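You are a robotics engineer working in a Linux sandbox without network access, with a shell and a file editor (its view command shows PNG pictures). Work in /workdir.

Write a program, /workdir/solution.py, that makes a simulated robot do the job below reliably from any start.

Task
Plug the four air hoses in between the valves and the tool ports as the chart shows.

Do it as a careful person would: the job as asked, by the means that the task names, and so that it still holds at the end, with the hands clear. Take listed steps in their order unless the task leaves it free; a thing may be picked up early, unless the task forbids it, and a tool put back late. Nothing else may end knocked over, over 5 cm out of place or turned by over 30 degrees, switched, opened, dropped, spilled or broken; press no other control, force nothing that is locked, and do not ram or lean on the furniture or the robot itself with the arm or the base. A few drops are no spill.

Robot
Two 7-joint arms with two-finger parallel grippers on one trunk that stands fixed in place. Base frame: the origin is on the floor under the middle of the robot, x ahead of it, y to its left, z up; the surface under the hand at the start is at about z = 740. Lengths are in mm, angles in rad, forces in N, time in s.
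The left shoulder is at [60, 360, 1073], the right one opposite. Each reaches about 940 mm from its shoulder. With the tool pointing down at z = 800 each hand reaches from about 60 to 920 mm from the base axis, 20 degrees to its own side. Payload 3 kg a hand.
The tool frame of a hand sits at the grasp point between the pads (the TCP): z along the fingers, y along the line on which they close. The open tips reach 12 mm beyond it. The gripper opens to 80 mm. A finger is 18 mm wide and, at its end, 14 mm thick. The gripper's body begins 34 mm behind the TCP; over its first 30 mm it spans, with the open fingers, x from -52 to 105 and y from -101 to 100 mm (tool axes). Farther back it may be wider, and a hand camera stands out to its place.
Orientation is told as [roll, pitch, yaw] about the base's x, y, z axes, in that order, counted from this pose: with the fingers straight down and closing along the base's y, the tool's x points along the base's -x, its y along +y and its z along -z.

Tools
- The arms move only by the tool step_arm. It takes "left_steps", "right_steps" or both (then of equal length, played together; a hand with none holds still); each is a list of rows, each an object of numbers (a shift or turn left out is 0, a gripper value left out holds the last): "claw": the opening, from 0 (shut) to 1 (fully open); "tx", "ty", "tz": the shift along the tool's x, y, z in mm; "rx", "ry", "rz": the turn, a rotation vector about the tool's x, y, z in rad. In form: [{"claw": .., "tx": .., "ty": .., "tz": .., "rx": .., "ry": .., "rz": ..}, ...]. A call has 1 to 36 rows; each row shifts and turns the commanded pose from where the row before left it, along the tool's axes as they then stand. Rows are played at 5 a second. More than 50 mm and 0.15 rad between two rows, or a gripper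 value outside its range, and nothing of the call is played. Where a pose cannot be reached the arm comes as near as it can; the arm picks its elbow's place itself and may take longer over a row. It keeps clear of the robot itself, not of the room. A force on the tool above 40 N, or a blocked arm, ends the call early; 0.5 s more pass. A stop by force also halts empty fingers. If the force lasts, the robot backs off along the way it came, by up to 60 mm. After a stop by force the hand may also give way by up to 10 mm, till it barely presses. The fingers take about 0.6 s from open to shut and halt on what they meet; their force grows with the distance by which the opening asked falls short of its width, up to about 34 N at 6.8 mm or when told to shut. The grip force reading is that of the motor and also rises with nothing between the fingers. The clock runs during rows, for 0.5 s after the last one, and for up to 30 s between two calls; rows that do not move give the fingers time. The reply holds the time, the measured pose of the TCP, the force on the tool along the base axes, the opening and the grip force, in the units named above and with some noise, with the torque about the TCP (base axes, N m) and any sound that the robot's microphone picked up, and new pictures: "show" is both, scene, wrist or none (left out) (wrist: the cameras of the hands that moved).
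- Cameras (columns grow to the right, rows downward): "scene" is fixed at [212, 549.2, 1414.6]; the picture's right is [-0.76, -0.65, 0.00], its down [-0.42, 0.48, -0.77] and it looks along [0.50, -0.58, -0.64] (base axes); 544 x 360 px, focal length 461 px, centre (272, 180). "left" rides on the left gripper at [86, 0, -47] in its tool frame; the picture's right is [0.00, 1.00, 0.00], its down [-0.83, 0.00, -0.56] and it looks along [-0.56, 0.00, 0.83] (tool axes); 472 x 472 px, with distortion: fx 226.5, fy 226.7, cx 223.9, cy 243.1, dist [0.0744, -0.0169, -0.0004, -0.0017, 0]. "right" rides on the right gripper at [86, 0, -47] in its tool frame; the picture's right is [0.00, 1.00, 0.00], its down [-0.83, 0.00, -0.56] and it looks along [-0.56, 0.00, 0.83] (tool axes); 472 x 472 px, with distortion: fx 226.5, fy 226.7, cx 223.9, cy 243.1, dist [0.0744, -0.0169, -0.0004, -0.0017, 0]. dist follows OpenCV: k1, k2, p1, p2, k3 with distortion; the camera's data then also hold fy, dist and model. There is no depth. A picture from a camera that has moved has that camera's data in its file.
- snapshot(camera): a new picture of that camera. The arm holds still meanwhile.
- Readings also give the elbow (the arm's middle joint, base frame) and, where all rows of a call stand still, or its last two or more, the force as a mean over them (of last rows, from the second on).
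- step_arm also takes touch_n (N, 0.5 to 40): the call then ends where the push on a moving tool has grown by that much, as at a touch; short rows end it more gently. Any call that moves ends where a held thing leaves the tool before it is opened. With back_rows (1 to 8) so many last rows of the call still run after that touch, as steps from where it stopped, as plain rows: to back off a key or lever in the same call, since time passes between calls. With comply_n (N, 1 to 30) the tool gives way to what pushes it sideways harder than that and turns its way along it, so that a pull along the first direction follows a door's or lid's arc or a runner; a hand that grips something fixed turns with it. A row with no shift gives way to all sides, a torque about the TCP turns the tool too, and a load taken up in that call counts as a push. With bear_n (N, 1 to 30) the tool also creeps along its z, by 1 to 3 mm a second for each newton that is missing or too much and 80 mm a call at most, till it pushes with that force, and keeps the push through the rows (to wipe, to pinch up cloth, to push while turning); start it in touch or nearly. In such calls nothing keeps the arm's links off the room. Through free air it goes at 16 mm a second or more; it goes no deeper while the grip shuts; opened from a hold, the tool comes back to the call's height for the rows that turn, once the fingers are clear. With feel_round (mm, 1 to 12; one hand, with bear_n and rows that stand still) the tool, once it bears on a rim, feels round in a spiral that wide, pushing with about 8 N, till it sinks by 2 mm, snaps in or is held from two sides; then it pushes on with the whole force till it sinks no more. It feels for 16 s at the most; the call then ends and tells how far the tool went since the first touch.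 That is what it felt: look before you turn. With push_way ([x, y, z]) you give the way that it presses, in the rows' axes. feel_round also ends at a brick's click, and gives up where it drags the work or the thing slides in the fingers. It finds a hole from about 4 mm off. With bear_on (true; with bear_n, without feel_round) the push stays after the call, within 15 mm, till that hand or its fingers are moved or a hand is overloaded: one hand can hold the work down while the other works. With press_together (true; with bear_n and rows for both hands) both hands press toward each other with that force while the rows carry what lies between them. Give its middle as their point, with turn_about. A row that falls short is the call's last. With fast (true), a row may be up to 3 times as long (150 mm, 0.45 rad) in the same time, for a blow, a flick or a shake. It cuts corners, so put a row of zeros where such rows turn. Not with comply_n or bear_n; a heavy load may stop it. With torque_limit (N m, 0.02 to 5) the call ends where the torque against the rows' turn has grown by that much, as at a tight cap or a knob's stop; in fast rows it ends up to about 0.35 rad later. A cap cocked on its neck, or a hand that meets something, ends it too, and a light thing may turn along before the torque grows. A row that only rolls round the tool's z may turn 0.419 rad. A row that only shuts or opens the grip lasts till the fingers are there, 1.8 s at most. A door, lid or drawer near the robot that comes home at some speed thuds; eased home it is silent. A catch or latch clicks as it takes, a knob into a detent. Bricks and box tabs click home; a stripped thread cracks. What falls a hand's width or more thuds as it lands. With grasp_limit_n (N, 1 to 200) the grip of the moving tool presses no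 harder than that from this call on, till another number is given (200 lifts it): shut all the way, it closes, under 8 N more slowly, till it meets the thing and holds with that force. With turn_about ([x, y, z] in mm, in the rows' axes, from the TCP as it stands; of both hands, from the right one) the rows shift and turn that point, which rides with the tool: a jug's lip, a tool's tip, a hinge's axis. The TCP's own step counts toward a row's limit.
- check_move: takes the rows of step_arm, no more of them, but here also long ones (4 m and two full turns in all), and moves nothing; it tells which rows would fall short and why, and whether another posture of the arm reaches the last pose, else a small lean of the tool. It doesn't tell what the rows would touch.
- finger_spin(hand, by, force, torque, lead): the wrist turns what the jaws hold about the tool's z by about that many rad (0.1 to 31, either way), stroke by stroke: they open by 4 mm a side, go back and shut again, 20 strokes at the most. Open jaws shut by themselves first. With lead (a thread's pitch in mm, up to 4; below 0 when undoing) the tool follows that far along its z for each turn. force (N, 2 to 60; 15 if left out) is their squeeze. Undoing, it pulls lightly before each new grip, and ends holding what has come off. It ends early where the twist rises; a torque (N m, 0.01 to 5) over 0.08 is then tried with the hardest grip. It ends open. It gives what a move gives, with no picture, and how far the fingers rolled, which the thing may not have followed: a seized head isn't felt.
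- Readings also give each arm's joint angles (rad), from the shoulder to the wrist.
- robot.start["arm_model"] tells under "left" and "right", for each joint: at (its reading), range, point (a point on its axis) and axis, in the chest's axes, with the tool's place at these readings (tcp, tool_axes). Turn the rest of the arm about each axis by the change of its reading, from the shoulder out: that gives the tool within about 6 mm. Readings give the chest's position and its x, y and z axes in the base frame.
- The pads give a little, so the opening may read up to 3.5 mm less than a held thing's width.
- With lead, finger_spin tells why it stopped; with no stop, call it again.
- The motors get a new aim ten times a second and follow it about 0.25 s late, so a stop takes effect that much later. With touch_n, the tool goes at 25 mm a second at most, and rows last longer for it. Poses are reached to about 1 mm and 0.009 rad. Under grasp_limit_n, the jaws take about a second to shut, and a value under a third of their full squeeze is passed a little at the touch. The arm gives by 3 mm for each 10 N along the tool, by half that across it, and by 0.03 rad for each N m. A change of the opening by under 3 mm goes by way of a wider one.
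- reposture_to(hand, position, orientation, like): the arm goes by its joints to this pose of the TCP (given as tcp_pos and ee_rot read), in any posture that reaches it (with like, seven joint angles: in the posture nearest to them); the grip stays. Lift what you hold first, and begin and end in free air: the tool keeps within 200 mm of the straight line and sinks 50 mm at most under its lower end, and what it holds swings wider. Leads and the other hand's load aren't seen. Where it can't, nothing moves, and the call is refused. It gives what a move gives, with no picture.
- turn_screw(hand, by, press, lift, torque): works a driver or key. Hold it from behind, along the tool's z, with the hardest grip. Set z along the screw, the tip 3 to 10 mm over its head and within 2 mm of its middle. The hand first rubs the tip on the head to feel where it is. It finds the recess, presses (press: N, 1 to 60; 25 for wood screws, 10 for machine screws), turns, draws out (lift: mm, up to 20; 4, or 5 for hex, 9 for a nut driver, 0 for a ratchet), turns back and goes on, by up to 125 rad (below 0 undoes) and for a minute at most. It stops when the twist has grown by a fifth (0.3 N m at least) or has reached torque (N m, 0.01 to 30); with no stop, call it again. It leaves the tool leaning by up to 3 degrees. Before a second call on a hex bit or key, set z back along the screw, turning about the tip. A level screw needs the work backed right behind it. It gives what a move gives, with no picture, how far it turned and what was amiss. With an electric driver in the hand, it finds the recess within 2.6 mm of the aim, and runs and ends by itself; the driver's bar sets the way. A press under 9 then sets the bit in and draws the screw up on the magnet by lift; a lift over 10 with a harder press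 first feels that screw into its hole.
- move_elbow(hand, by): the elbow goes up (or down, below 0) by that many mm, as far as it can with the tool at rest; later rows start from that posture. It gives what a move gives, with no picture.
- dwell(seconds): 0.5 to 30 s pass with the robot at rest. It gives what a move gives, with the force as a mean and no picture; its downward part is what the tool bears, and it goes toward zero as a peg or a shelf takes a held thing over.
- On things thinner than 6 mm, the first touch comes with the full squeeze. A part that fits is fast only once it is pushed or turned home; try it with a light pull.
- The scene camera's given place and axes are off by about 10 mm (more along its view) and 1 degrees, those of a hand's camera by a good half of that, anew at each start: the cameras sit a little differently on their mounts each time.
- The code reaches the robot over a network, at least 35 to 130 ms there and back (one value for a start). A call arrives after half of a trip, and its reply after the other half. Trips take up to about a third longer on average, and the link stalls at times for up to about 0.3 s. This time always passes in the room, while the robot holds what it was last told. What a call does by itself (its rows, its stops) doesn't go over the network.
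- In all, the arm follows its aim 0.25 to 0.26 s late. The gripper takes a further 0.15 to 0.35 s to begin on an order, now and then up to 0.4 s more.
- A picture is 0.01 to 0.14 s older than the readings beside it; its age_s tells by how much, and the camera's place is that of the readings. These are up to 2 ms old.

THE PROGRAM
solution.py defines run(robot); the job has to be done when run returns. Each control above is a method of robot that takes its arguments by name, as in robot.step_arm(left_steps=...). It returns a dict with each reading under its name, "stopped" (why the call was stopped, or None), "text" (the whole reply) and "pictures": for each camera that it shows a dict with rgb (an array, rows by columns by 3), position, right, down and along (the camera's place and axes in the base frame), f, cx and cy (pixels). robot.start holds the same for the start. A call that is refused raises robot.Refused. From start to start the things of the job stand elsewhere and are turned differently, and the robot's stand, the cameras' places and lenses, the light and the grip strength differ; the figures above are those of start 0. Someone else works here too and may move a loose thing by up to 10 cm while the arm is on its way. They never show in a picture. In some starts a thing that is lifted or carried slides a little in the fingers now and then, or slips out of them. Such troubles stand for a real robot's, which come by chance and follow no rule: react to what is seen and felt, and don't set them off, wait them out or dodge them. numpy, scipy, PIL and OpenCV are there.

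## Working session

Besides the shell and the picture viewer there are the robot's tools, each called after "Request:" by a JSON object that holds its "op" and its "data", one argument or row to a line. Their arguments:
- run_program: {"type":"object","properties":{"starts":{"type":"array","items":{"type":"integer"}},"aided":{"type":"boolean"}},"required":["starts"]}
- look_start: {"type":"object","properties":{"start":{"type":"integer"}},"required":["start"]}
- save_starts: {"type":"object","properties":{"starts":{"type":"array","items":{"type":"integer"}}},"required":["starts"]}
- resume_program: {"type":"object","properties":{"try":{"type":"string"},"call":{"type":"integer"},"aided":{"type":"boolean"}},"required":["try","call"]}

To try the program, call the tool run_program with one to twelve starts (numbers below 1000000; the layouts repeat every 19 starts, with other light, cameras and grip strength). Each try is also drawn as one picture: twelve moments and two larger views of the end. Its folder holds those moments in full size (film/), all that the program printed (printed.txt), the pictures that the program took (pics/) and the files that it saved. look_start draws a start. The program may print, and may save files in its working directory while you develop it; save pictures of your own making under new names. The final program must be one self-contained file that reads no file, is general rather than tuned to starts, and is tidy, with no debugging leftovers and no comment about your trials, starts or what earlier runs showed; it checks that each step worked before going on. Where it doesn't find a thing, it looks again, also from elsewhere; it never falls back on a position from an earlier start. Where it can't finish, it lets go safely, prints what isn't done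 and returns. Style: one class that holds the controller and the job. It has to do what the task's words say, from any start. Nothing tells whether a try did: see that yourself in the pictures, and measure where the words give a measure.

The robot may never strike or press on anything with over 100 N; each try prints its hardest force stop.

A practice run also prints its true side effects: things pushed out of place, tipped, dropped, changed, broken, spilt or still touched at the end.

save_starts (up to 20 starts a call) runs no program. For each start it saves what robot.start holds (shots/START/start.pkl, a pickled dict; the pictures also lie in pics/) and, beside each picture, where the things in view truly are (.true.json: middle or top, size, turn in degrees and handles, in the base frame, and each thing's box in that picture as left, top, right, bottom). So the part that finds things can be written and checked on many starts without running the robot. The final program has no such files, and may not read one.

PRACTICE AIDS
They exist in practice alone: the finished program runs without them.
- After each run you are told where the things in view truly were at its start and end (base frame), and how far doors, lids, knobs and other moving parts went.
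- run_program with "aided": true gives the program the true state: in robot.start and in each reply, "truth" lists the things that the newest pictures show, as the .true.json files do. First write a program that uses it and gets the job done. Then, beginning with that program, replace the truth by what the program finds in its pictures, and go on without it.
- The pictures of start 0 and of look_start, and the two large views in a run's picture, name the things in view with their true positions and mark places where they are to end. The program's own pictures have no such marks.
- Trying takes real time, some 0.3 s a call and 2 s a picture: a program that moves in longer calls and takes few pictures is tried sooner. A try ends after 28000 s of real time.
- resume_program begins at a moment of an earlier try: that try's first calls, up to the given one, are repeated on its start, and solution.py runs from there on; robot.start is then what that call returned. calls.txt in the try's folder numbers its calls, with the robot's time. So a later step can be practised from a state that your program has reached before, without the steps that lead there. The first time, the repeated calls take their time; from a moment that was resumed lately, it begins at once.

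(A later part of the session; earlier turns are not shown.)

View /workdir/tmp/h.png

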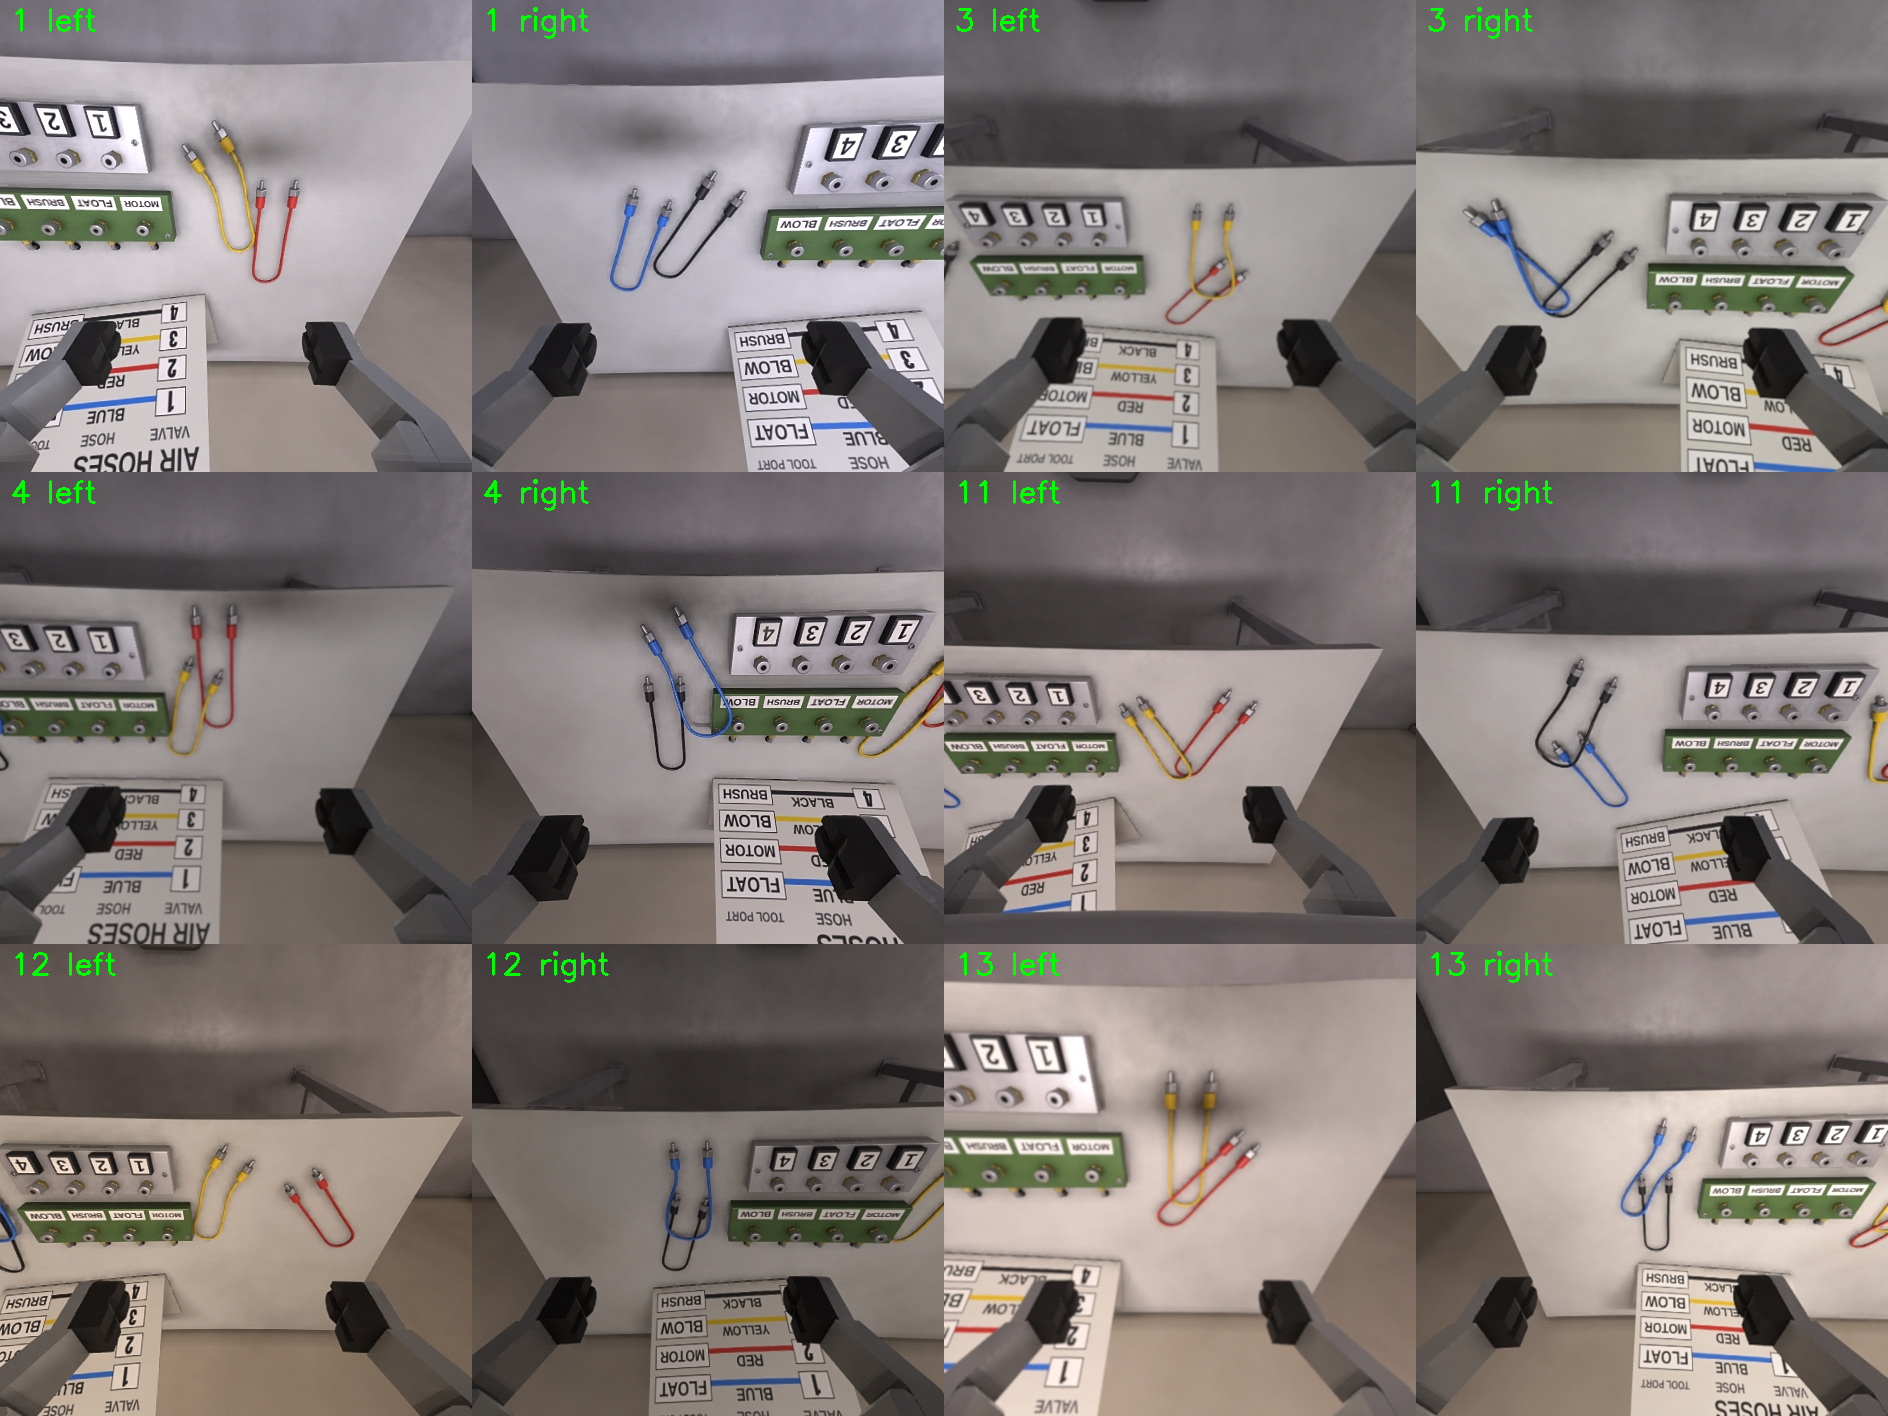

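```bash
cd /workdir; mkdir -p dev; cat > dev/base.py <<'EOF'
import numpy as np, cv2, pickle, time
from scipy.spatial.transform import Rotation as Rot
HOME = np.diag([-1.0, 1.0, -1.0])
def rpy2R(r): return Rot.from_euler('xyz', r).as_matrix() @ HOME
def R2rpy(R): return Rot.from_matrix(R @ HOME.T).as_euler('xyz')
def ori(yaw=0, pitch=0, roll=0): return rpy2R(np.radians([roll, pitch, yaw]))
np.set_printoptions(precision=2, suppress=True, linewidth=200)
class B:
    def __init__(s, robot):
        s.r = robot; s.st = dict(robot.start); s.n = 0; s.log=[]
    def pose(s, h): return np.array(s.st[h+'_tcp_pos']), rpy2R(s.st[h+'_ee_rot'])
    def upd(s, rep):
        s.st.update(rep); s.last = rep
        return rep
    def rows(s, h, way, v=40, w=0.12, claw=None):
        p, R = s.pose(h); rows = []
        for p1, R1 in way:
            p1 = np.array(p1, float)
            rv = Rot.from_matrix(R.T @ R1).as_rotvec()
            n = max(1, int(np.ceil(max(np.linalg.norm(p1-p)/v, np.linalg.norm(rv)/w))))
            d = (p1-p)/n
            for i in range(n):
                t = R.T @ d
                row = dict(tx=t[0], ty=t[1], tz=t[2], rx=rv[0]/n, ry=rv[1]/n, rz=rv[2]/n)
                row = {k: float(x) for k, x in row.items()}
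                if claw is not None: row['claw'] = claw
                rows.append(row); R = R @ Rot.from_rotvec(rv/n).as_matrix()
            p = p1
        return rows
    def go(s, h, p, R=None, v=40, w=0.12, claw=None, say=True, **kw):
        if R is None: R = s.pose(h)[1]
        rows = s.rows(h, [(p, R)], v, w, claw)
        for i in range(0, len(rows), 36):
            rep = s.upd(s.r.step_arm(**{h+'_steps': rows[i:i+36]}, **kw))
            if rep['stopped']: break
        q, Q = s.pose(h)
        if say: print(h, 'go', np.array(p), 'err', q-np.array(p), np.degrees(Rot.from_matrix(Q@R.T).as_rotvec()), 'F', rep[h+'_contact_force'], 'w', rep[h+'_width'], rep['stopped'], 'J', np.array(rep[h+'_joint angles']))
        return rep
    def grip(s, h, c, n=4, **kw):
        rep = s.upd(s.r.step_arm(**{h+'_steps': [dict(claw=c)]*n}, **kw))
        print(h, 'grip', rep[h+'_width'], rep[h+'_finger_force'], rep[h+'_contact_force'], rep['stopped'])
        return rep
    def snap(s, cam, name=None):
        rep = s.upd(s.r.snapshot(camera=cam))
        pic = rep['pictures'][cam]
        s.log.append(dict(name=name, cam=cam, pic=pic, st={k:v for k,v in s.st.items() if k not in ('pictures',)}))
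        pickle.dump(s.log, open('log.pkl','wb'))
        return pic
EOF
cat > dev/e1.py <<'EOF'
def run(robot):
    b = B(robot)
    r=b.go('left', [700, 0, 950], ori(0,0)); print(r['text'])
    b.snap('left')
    b.go('left', [720, 0, 860], ori(0,0))
    b.snap('left')
    b.go('left', [700, 0, 860], ori(0,20))
    b.snap('left')
    b.go('left', [700, 190, 800], ori(0,0))
    b.snap('left')
    b.go('left', [700, 190, 800], ori(0,30))
    b.snap('left')
    b.go('left', [600, 200, 950], ori(0,0))
    r=b.go('left', [620, 120, 900], ori(-90,-50))
    b.go('right', [620, -150, 900], ori(0,0))
    b.snap('left'); b.snap('scene')
    b.go('right', [620, -150, 900], ori(90,0))
    r=b.snap('left'); b.snap('scene')
    print(b.last['text'])
EOF
cat dev/base.py dev/e1.py > solution.py
```

```text
(no output)
```

Request:
{"op": "run_program", "data": {
  "starts": [0],
  "aided": true
}}

```text
start 0: the program ran to its end; ended at 22 s after 18 calls; force stops 0; side effects: none; picture: runs/003_start0/film.png
truly, at the start (base frame, mm): blue air hose middle [722.0, -226.0, 762.0]; blue hose plug middle [600.0, -240.0, 748.0], turned -65.0 degrees; blue hose plug middle [623.0, -291.0, 748.0], turned -66.0 degrees; red air hose middle [784.0, 363.0, 744.0]; red hose plug middle [660.0, 347.0, 748.0], turned -70.0 degrees; red hose plug middle [680.0, 295.0, 748.0], turned -70.0 degrees; yellow air hose middle [788.0, 187.0, 744.0]; yellow hose plug middle [667.0, 218.0, 748.0], turned -91.0 degrees; yellow hose plug middle [666.0, 162.0, 748.0], turned -91.0 degrees; black air hose middle [843.0, -272.0, 744.0]; black hose plug middle [720.0, -253.0, 748.0], turned -86.0 degrees; black hose plug middle [724.0, -309.0, 748.0], turned -86.0 degrees
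truly, at the end (base frame, mm): blue air hose middle [722.0, -226.0, 762.0]; blue hose plug middle [600.0, -240.0, 748.0], turned -65.0 degrees; blue hose plug middle [623.0, -291.0, 748.0], turned -66.0 degrees; red air hose middle [784.0, 363.0, 744.0]; red hose plug middle [660.0, 347.0, 748.0], turned -70.0 degrees; red hose plug middle [680.0, 295.0, 748.0], turned -70.0 degrees; yellow air hose middle [788.0, 187.0, 744.0]; yellow hose plug middle [667.0, 218.0, 748.0], turned -91.0 degrees; yellow hose plug middle [666.0, 162.0, 748.0], turned -91.0 degrees; black air hose middle [843.0, -272.0, 744.0]; black hose plug middle [720.0, -253.0, 748.0], turned -86.0 degrees; black hose plug middle [724.0, -309.0, 748.0], turned -86.0 degrees; hose chart middle [1041.0, 81.0, 873.0], turned -85.0 degrees
left go [700   0 950] err [1.2 0.2 2.2] [0. 0. 0.] F [-0.2, 0.7, -0.5] w 80.1 None J [ 0.41  0.71  0.13  1.34 -0.1   1.1   0.56]
clock: 2.7
left_tcp_pos: [701.2, 0.2, 952.2]
left_ee_rot: [0.0, 0.0, 0.0]
left_contact_force: [-0.2, 0.7, -0.5]
left_moment: [0.01, -0.01, 0.0]
left_width: 80.1
left_finger_force: 0.1
left_joint angles: [0.415, 0.709, 0.133, 1.337, -0.096, 1.101, 0.56]
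left_elbow: [300.5, 240.4, 1259.7]
right_tcp_pos: [605.6, -327.6, 1040.9]
right_ee_rot: [0.0, 0.0, 0.0]
right_contact_force: [-0.3, 0.2, -0.2]
right_moment: [0.03, 0.02, 0.01]
right_width: 79.9
right_finger_force: 0.0
right_joint angles: [0.068, 0.028, -0.009, 2.117, 0.0, 0.998, 0.059]
right_elbow: [150.0, -356.8, 1387.0]
left joints allow a turn about the tool's z of: [4.538, -1.745]
chest position: [-0.0, -0.0, 1073.1]
chest axes: [[1.0, 0.0, 0.0], [0.0, 1.0, 0.0], [0.0, 0.0, 1.0]]
left go [720   0 860] err [-0.6  0.1 -0.6] [0. 0. 0.] F [0.1, -0.1, 0.6] w 80.1 None J [ 0.42  0.89  0.12  1.26 -0.11  0.99  0.55]
left go [700   0 860] err [ 0.2  0.6 -1.4] [-0.11  0.23 -0.08] F [-0.5, 0.1, 0.8] w 80.1 None J [0.39 1.17 0.18 0.72 0.   1.57 0.49]
left go [700 190 800] err [ 1.3 -1.6  0. ] [ 0.23 -0.11  0.11] F [0.4, -0.3, 0.7] w 80.1 None J [ 0.19  0.73  0.08  1.74 -0.09  0.68  0.32]
left go [700 190 800] err [-1.4  0.1  0.6] [-0.05 -0.38 -0.2 ] F [0.5, 0.0, -0.5] w 80.1 None J [0.15 1.05 0.13 1.09 0.01 1.5  0.24]
left go [600 200 950] err [ 0.4 -1.9 -1. ] [-0.34  0.29  0.17] F [-0.7, -0.1, 0.2] w 80.1 None J [ 0.16  0.21  0.14  2.14 -0.03  0.8   0.31]
left go [620 120 900] err [ 0.1  2.5 -0.6] [ 0.21 -0.11  0.23] F [-0.3, -0.1, 0.1] w 80.1 None J [-0.45  0.54  0.74  2.09  0.9   0.65 -2.12]
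right go [ 620 -150  900] err [-0.9  1.  -0.6] [0. 0. 0.] F [0.3, -0.6, 0.3] w 79.9 None J [ 0.26  0.38  0.1   2.04 -0.06  0.73  0.4 ]
right go [ 620 -150  900] err [ 0.7 -1.2 -0.2] [-0.    0.11  0.18] F [-0.2, -0.4, -0.1] w 79.9 None J [ 0.02  0.4   0.35  2.03 -0.2   0.75 -1.09]
taken
```

```bash
cd /workdir; ls -R runs/003_start0 | head -50; cat runs/003_start0/calls.txt | cut -c1-200
```

```text
runs/003_start0:
calls.txt
film
film.png
log.pkl
pics
printed.txt
solution.py

runs/003_start0/film:
00_0s.png
01_6s.png
02_6s.png
03_12s.png
04_12s.png
05_18s.png
06_18s.png
07_18s.png
08_18s.png
09_22s.png
10_22s.png
11_22s.png

runs/003_start0/pics:
000_left.json
000_left.png
000_right.json
000_right.png
000_scene.json
000_scene.png
002_left.json
002_left.png
004_left.json
004_left.png
007_left.json
007_left.png
009_left.json
009_left.png
011_left.json
011_left.png
017_left.json
017_left.png
018_scene.json
018_scene.png
020_left.json
020_left.png
021_scene.json
021_scene.png
1 2.7 s step_arm
2 2.8 s snapshot
3 4.7 s step_arm
4 4.7 s snapshot
5 6.0 s step_arm
6 6.1 s snapshot
7 7.9 s step_arm
8 7.9 s snapshot
9 9.6 s step_arm
10 9.7 s snapshot
11 12.0 s step_arm
12 16.3 s step_arm
13 18.3 s step_arm
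14 18.3 s snapshot
15 18.4 s snapshot
16 21.7 s step_arm
17 21.8 s snapshot
18 21.8 s snapshot
```

```bash
cd /workdir; cat > dev/mont.py <<'EOF'
import sys, cv2, numpy as np
def mont(ims, cols, out, scale=1.0):
    ims=[cv2.resize(i,None,fx=scale,fy=scale,interpolation=cv2.INTER_CUBIC if scale>1 else cv2.INTER_AREA) for i in ims]
    H=max(i.shape[0] for i in ims); W=max(i.shape[1] for i in ims)
    rows=(len(ims)+cols-1)//cols
    M=np.zeros((H*rows,W*cols,3),np.uint8)
    for k,i in enumerate(ims):
        M[k//cols*H:k//cols*H+i.shape[0],k%cols*W:k%cols*W+i.shape[1]]=i
    cv2.imwrite(out,M)
if __name__=='__main__':
    out,cols,scale=sys.argv[1],int(sys.argv[2]),float(sys.argv[3])
    ims=[]
    for f in sys.argv[4:]:
        im=cv2.imread(f); cv2.putText(im,f.split('/')[-1][:-4],(4,14),0,0.45,(0,255,0),1); ims.append(im)
    mont(ims,cols,out,scale)
EOF
R=runs/003_start0/pics; python3 dev/mont.py tmp/a.png 2 1.7 $R/004_left.png $R/007_left.png $R/009_left.png $R/011_left.png;  python3 dev/mont.py tmp/b.png 2 1.4 $R/017_left.png $R/018_scene.png $R/020_left.png $R/021_scene.png
```

```text
(no output)
```

View /workdir/tmp/a.png

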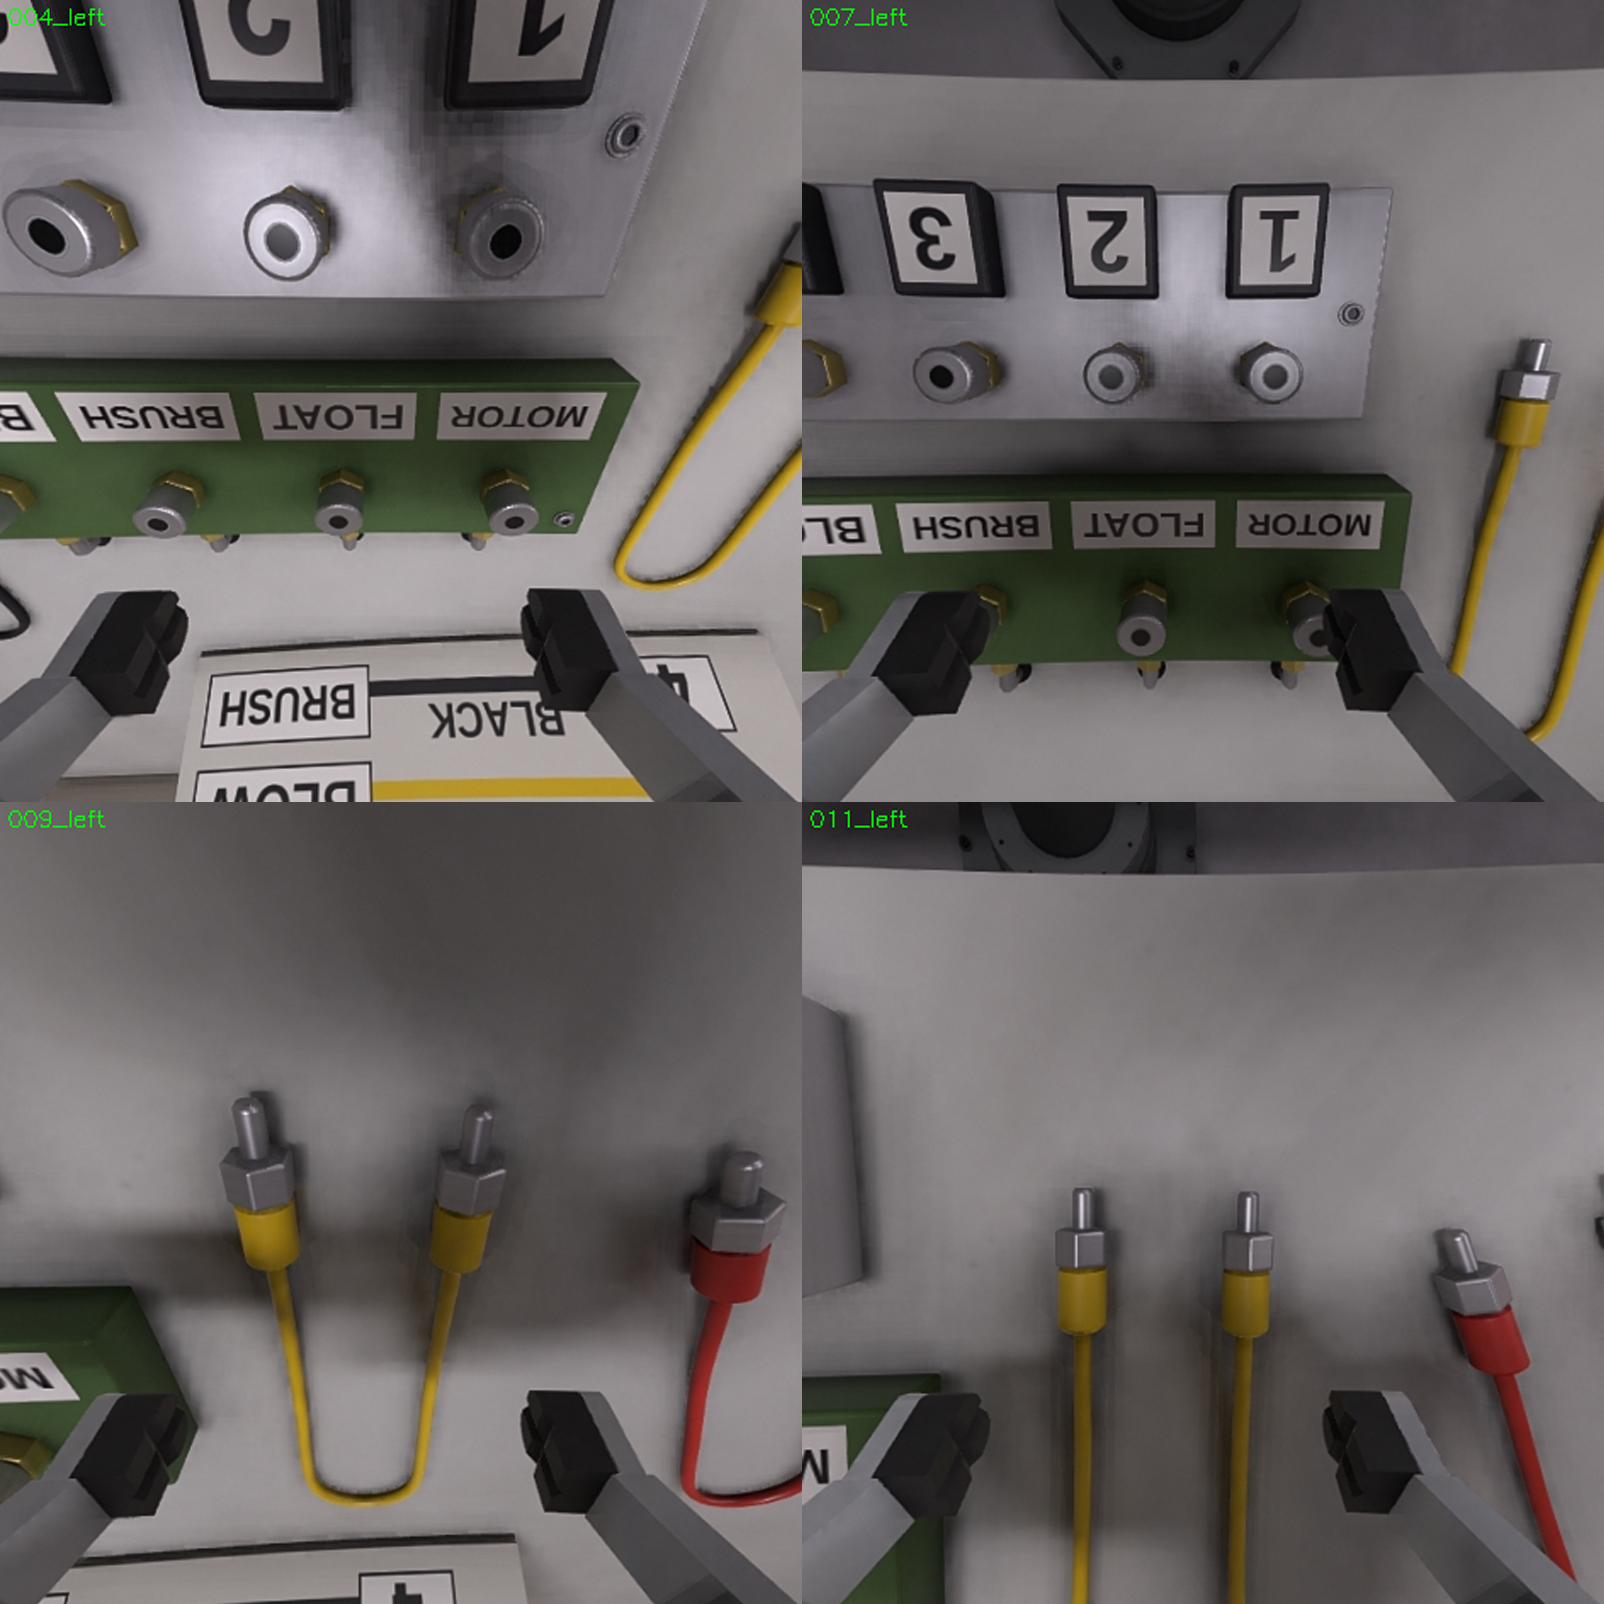

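View /workdir/tmp/b.png

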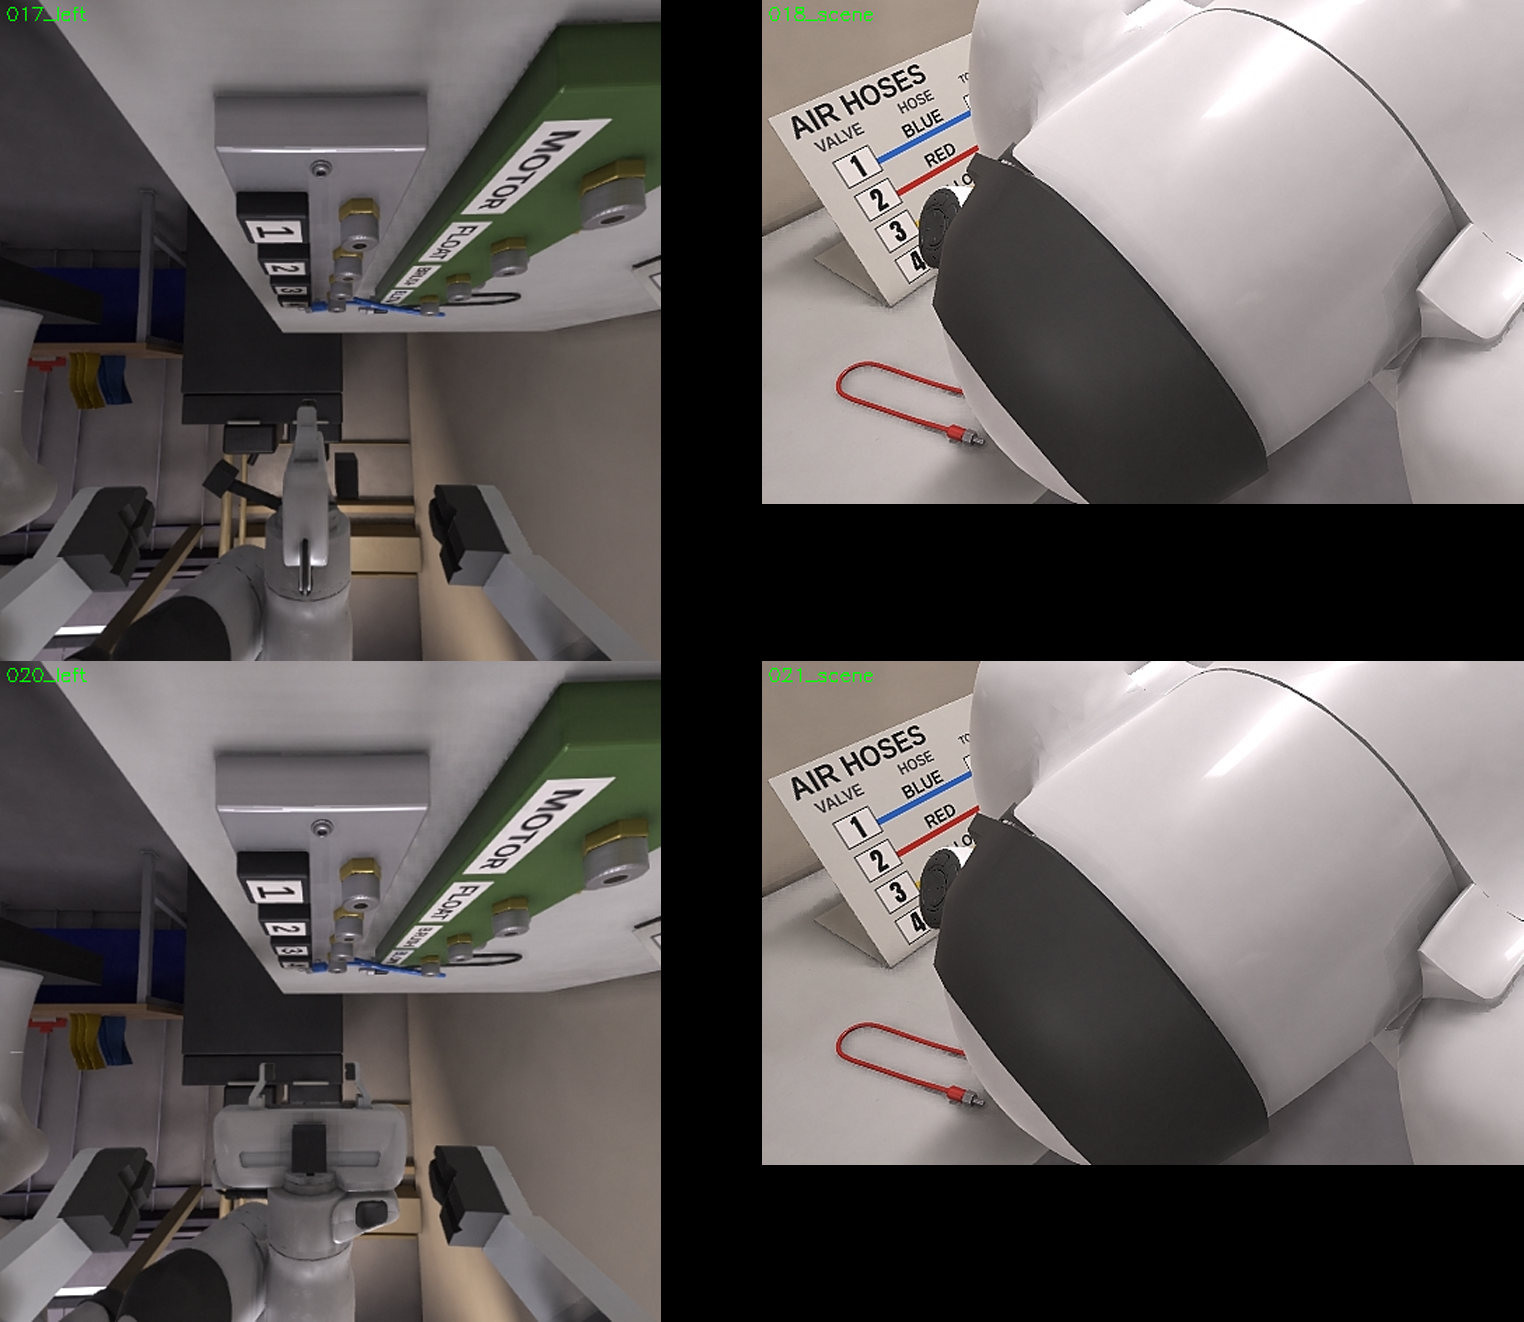

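```bash
cd /workdir; python3 -c "
import sys; sys.path.insert(0,'dev')
from base import *
for i in range(19):
    s=pickle.load(open(f'shots/{i}/start.pkl','rb'))
    out=[]
    for h in ('left','right'):
        p=s['pictures'][h]; R=rpy2R(s[h+'_ee_rot']); t=np.array(s[h+'_tcp_pos'])
        out+= [R.T@(p['position']-t), R.T@p['along'], p['f'],p['cx'],p['cy']]
    print(i,*out, s['pictures']['scene']['position'])
im=cv2.imread('runs/003_start0/pics/017_left.png')
g=lambda x:np.clip(255*(x/255.)**0.55,0,255).astype(np.uint8)
a=cv2.resize(g(im[335:435,30:130]),None,fx=6,fy=6,interpolation=cv2.INTER_CUBIC)
b=cv2.resize(g(im[335:435,290:390]),None,fx=6,fy=6,interpolation=cv2.INTER_CUBIC)
c=cv2.resize(g(im[280:430,135:285]),None,fx=4,fy=4,interpolation=cv2.INTER_CUBIC)
cv2.imwrite('tmp/a.png',np.hstack([a,b,c]))
"
```

```text
0 [ 85.4   0.3 -48. ] [-0.56 -0.    0.83] 226.5 223.9 243.1 [ 85.1   0.4 -47.3] [-0.56  0.    0.83] 226.5 223.9 243.1 [ 212.   549.2 1414.6]
1 [ 86.5   -0.37 -48.2 ] [-0.56  0.    0.83] 226.5 223.9 243.1 [ 86.6  -0.1 -47.4] [-0.56  0.    0.83] 226.5 223.9 243.1 [ 105.9  531.3 1213.5]
2 [ 85.5    0.83 -48.2 ] [-0.56  0.    0.83] 226.5 223.9 243.1 [ 85.5   1.1 -47.5] [-0.56 -0.    0.83] 226.5 223.9 243.1 [ 334.3 -900.  1075.1]
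3 [ 86.5    0.03 -48.  ] [-0.56  0.    0.83] 226.5 223.9 243.1 [ 86.3   0.7 -47.4] [-0.56  0.    0.83] 226.5 223.9 243.1 [ 357.2  694.6 1241.9]
4 [ 85.9   0.9 -47.7] [-0.56  0.    0.83] 226.5 223.9 243.1 [ 85.9   0.9 -47.3] [-0.56  0.    0.83] 226.5 223.9 243.1 [ 498.1 -817.8 1174.4]
5 [ 86.7  -0.7 -48.3] [-0.56 -0.    0.83] 226.5 223.9 243.1 [ 86.8  -0.2 -47.3] [-0.56 -0.    0.83] 226.5 223.9 243.1 [  60.3 -654.8 1119.3]
6 [ 86.   -0.5 -48.3] [-0.56 -0.    0.83] 226.5 223.9 243.1 [ 86.2   -0.67 -47.1 ] [-0.56  0.    0.83] 226.5 223.9 243.1 [ 372.1 -819.7 1277.6]
7 [ 85.3  -0.7 -48.2] [-0.56 -0.    0.83] 226.5 223.9 243.1 [ 85.8  -1.  -47.4] [-0.56 -0.    0.83] 226.5 223.9 243.1 [ 526.9 -778.3 1422.4]
8 [ 86.5  -0.7 -48.4] [-0.56  0.    0.83] 226.5 223.9 243.1 [ 86.3  -0.5 -47.3] [-0.56  0.    0.83] 226.5 223.9 243.1 [ 305.5 -803.3 1183.3]
9 [ 85.8  -0.7 -48.2] [-0.56 -0.    0.83] 226.5 223.9 243.1 [ 85.7  -1.1 -47.5] [-0.56 -0.    0.83] 226.5 223.9 243.1 [ 315.1 -767.6 1226.8]
10 [ 85.1   0.7 -47.9] [-0.56 -0.    0.83] 226.5 223.9 243.1 [ 85.    0.7 -47.1] [-0.56 -0.    0.83] 226.5 223.9 243.1 [ 149.4  576.9 1128.7]
11 [ 86.   -0.8 -48. ] [-0.56 -0.    0.83] 226.5 223.9 243.1 [ 86.3  -0.5 -47.6] [-0.56 -0.    0.83] 226.5 223.9 243.1 [ 480.7 -874.4 1140.4]
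12 [ 84.9   -0.57 -48.6 ] [-0.56 -0.    0.83] 226.5 223.9 243.1 [ 85.2   -0.97 -47.7 ] [-0.56 -0.    0.83] 226.5 223.9 243.1 [ 627.2 -862.3 1199.7]
13 [ 86.5  -0.9 -48. ] [-0.56  0.    0.83] 226.5 223.9 243.1 [ 86.8  -0.5 -47.3] [-0.56  0.    0.83] 226.5 223.9 243.1 [ 193.2 -655.5 1183.2]
14 [ 85.    0.3 -48.2] [-0.56 -0.    0.83] 226.5 223.9 243.1 [ 84.9   0.  -47.4] [-0.56 -0.    0.83] 226.5 223.9 243.1 [ 277.9  669.4 1202.7]
15 [ 86.     1.13 -48.23] [-0.56  0.    0.83] 226.5 223.9 243.1 [ 85.4   1.1 -47.4] [-0.56  0.    0.83] 226.5 223.9 243.1 [ 185.6  660.9 1090.4]
16 [ 85.    0.4 -47.9] [-0.56  0.    0.83] 226.5 223.9 243.1 [ 85.2   0.1 -47.6] [-0.56  0.    0.83] 226.5 223.9 243.1 [ 200.1  655.6 1174.8]
17 [ 87.     0.33 -47.1 ] [-0.56  0.    0.83] 226.5 223.9 243.1 [ 85.2   -0.07 -47.4 ] [-0.56  0.    0.83] 226.5 223.9 243.1 [ 238.7  623.9 1158.6]
18 [ 86.1  -0.5 -47.8] [-0.56 -0.    0.83] 226.5 223.9 243.1 [ 86.3  -0.7 -47.3] [-0.56 -0.    0.83] 226.5 223.9 243.1 [ 530.8 -876.5 1134.1]
```

View /workdir/tmp/a.png

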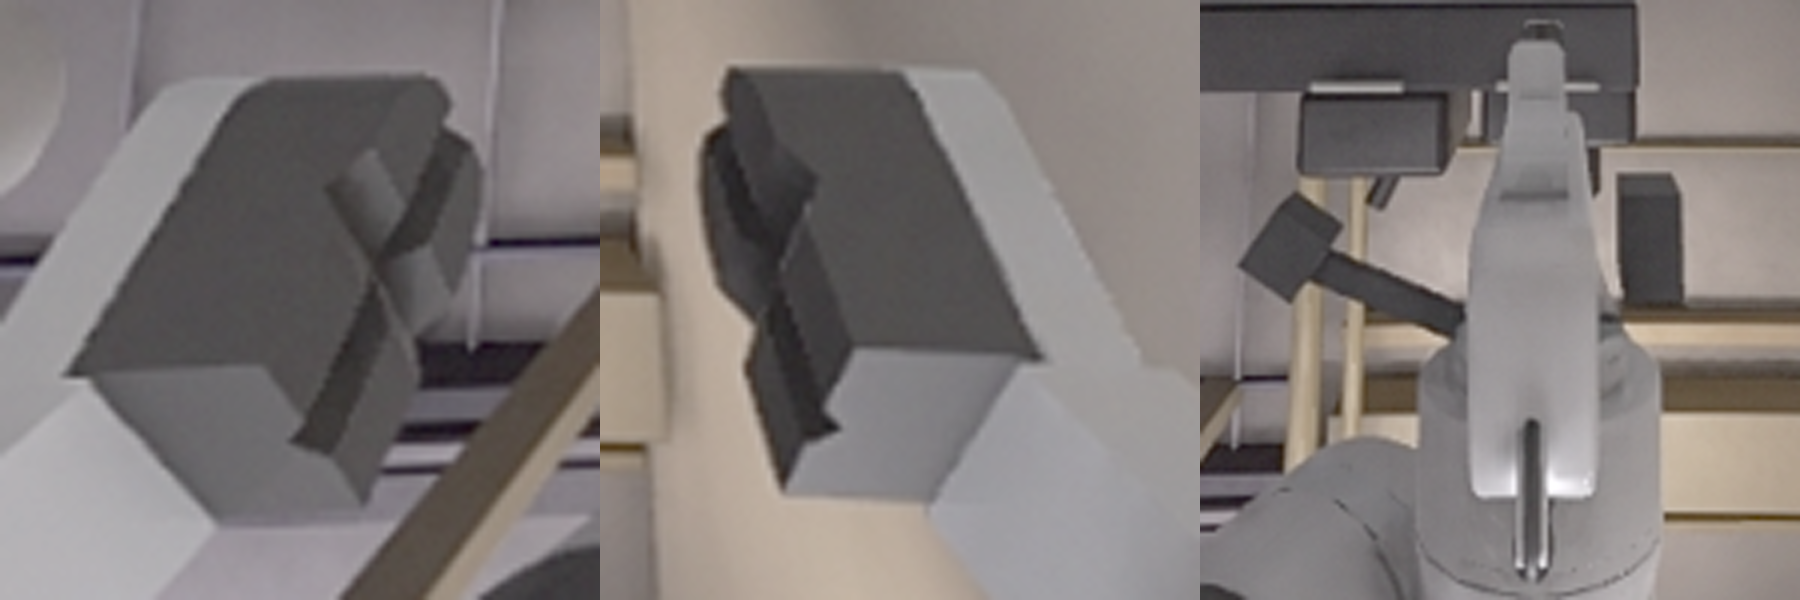

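```bash
cd /workdir; cat >> dev/base.py <<'EOF'
def show_truth(b, col, key='truth'):
    for t in b.st.get('truth', []):
        if t['name'].startswith(col): print('   ', {k:v for k,v in t.items() if k not in ('box','size')})
EOF
cat > dev/e2.py <<'EOF'
def run(robot):
    b = B(robot)
    b.go('right', [600, -200, 960], ori(90,-60))
    b.go('left', [680, 218, 800], ori(0,0), claw=0.45)
    b.go('left', [680, 218, 760], ori(0,0), v=15)
    b.go('left', [680, 218, 753.5], ori(0,0), v=5, touch_n=5)
    b.grip('left', 0)
    b.snap('left'); show_truth(b,'yellow')
    for z in (800, 870):
        b.go('left', [680, 218, z], ori(0,0), v=20)
        b.snap('scene'); show_truth(b,'yellow')
    b.go('left', [680, 218, 870], ori(0,-45), v=20)
    b.snap('scene'); show_truth(b,'yellow')
    b.go('left', [680, 218, 900], ori(0,-90), v=20)
    b.snap('scene'); show_truth(b,'yellow'); b.snap('right')
    b.go('left', [680, 218, 1000], ori(0,-45), v=20)
    b.snap('scene'); show_truth(b,'yellow'); b.snap('right')
    b.go('left', [680, 218, 1200], ori(0,-45), v=20)
    b.snap('scene'); show_truth(b,'yellow'); b.snap('right'); b.snap('left')
    print(robot.dwell(seconds=2)['text'])
EOF
cat dev/base.py dev/e2.py > solution.py
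```

```text
(no output)
```

Request:
{"op": "run_program", "data": {
  "starts": [0],
  "aided": true
}}

```text
start 0: the program ran to its end; ended at 23 s after 23 calls; force stops 0; side effects: ah yellow a is still touched; picture: runs/004_start0/film.png
truly, at the start (base frame, mm): blue air hose middle [722.0, -226.0, 762.0]; blue hose plug middle [600.0, -240.0, 748.0], turned -65.0 degrees; blue hose plug middle [623.0, -291.0, 748.0], turned -66.0 degrees; red air hose middle [784.0, 363.0, 744.0]; red hose plug middle [660.0, 347.0, 748.0], turned -70.0 degrees; red hose plug middle [680.0, 295.0, 748.0], turned -70.0 degrees; yellow air hose middle [788.0, 187.0, 744.0]; yellow hose plug middle [667.0, 218.0, 748.0], turned -91.0 degrees; yellow hose plug middle [666.0, 162.0, 748.0], turned -91.0 degrees; black air hose middle [843.0, -272.0, 744.0]; black hose plug middle [720.0, -253.0, 748.0], turned -86.0 degrees; black hose plug middle [724.0, -309.0, 748.0], turned -86.0 degrees
truly, at the end (base frame, mm): blue air hose middle [722.0, -226.0, 762.0]; blue hose plug middle [600.0, -240.0, 748.0], turned -65.0 degrees; blue hose plug middle [623.0, -291.0, 748.0], turned -66.0 degrees; red air hose middle [784.0, 363.0, 744.0]; red hose plug middle [660.0, 347.0, 748.0], turned -70.0 degrees; red hose plug middle [680.0, 295.0, 748.0], turned -70.0 degrees; yellow air hose middle [806.0, 186.0, 1172.0]; yellow hose plug middle [675.0, 217.0, 1189.0], turned -90.0 degrees; yellow hose plug middle [773.0, 164.0, 1016.0], turned -46.0 degrees; black air hose middle [843.0, -272.0, 744.0]; black hose plug middle [720.0, -253.0, 748.0], turned -86.0 degrees; black hose plug middle [724.0, -309.0, 748.0], turned -86.0 degrees

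left go [680 218 900] err [  0.   -0.2 -24.7] [ 0.27 38.89 -0.  ] F [0.6, 0.6, 0.5] w 14.4 None J [ 0.92  0.72 -0.69  2.3  -0.02 -0.57  0.57]
    {'name': 'yellow air hose', 'centre': [790.0, 178.0, 899.0], 'corners': [[844.0, 142.0, 931.0], [847.0, 172.0, 956.0], [692.0, 218.0, 883.0], [692.0, 218.0, 883.0]], 'top_z': 957.0}
    {'name': 'yellow hose plug', 'centre': [677.0, 218.0, 863.0], 'yaw': -91.0, 'tilt': 39, 'foot_top_z': [840.0, 887.0]}
    {'name': 'yellow hose plug', 'centre': [750.0, 171.0, 763.0], 'yaw': -72.0, 'tilt': 23, 'foot_top_z': [736.0, 790.0]}
left go [ 680  218 1000] err [0.2 0.8 1.2] [-0.28 -0.09  0.12] F [0.5, 0.7, -0.3] w 14.4 None J [ 1.08  0.33 -0.87  2.34 -0.07 -0.17  0.42]
    {'name': 'yellow air hose', 'centre': [806.0, 186.0, 982.0], 'corners': [[868.0, 161.0, 999.0], [868.0, 189.0, 1027.0], [692.0, 219.0, 1007.0], [692.0, 219.0, 1007.0]], 'top_z': 1032.0}
    {'name': 'yellow hose plug', 'centre': [675.0, 219.0, 990.0], 'yaw': -90.0, 'tilt': 49, 'foot_top_z': [968.0, 1012.0]}
    {'name': 'yellow hose plug', 'centre': [774.0, 163.0, 829.0], 'yaw': -51.0, 'tilt': 19, 'foot_top_z': [803.0, 856.0]}
left go [ 680  218 1200] err [-0.1 -0.8  0. ] [0.16 0.19 0.05] F [0.5, -0.7, 0.3] w 14.4 None J [ 2.25  0.21 -2.05  2.15  0.01  0.33  0.26]
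    {'name': 'yellow air hose', 'centre': [804.0, 185.0, 1173.0], 'corners': [[866.0, 160.0, 1185.0], [868.0, 186.0, 1215.0], [692.0, 217.0, 1206.0], [692.0, 217.0, 1206.0]], 'top_z': 1224.0}
    {'name': 'yellow hose plug', 'centre': [675.0, 217.0, 1189.0], 'yaw': -90.0, 'tilt': 49, 'foot_top_z': [1167.0, 1211.0]}
    {'name': 'yellow hose plug', 'centre': [768.0, 166.0, 1019.0], 'yaw': -49.0, 'tilt': 21, 'foot_top_z': [992.0, 1046.0]}
clock: 23.1
left_tcp_pos: [680.1, 217.3, 1199.8]
left_ee_rot: [0.002, -0.782, 0.0]
left_contact_force: [0.9, 0.3, -0.6]
left_mean force: [0.03, -0.06, -0.52]
left_moment: [-0.01, 0.05, 0.01]
left_width: 14.4
left_finger_force: 33.7
left_joint angles: [2.25, 0.215, -2.053, 2.154, 0.007, 0.325, 0.258]
left_elbow: [96.6, 290.2, 1391.9]
right_tcp_pos: [599.3, -199.8, 960.4]
right_ee_rot: [0.002, -1.046, 1.573]
right_contact_force: [0.6, 0.4, -0.1]
right_mean force: [-0.08, -0.09, 0.09]
right_moment: [0.0, 0.03, 0.03]
right_width: 79.9
right_finger_force: 0.1
right_joint angles: [-0.005, 0.272, 0.033, 2.159, 1.218, 1.161, -2.351]
right_elbow: [223.8, -358.2, 1353.1]
chest position: [-0.0, -0.0, 1073.1]
chest axes: [[1.0, 0.0, 0.0], [0.0, 1.0, 0.0], [0.0, 0.0, 1.0]]
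```

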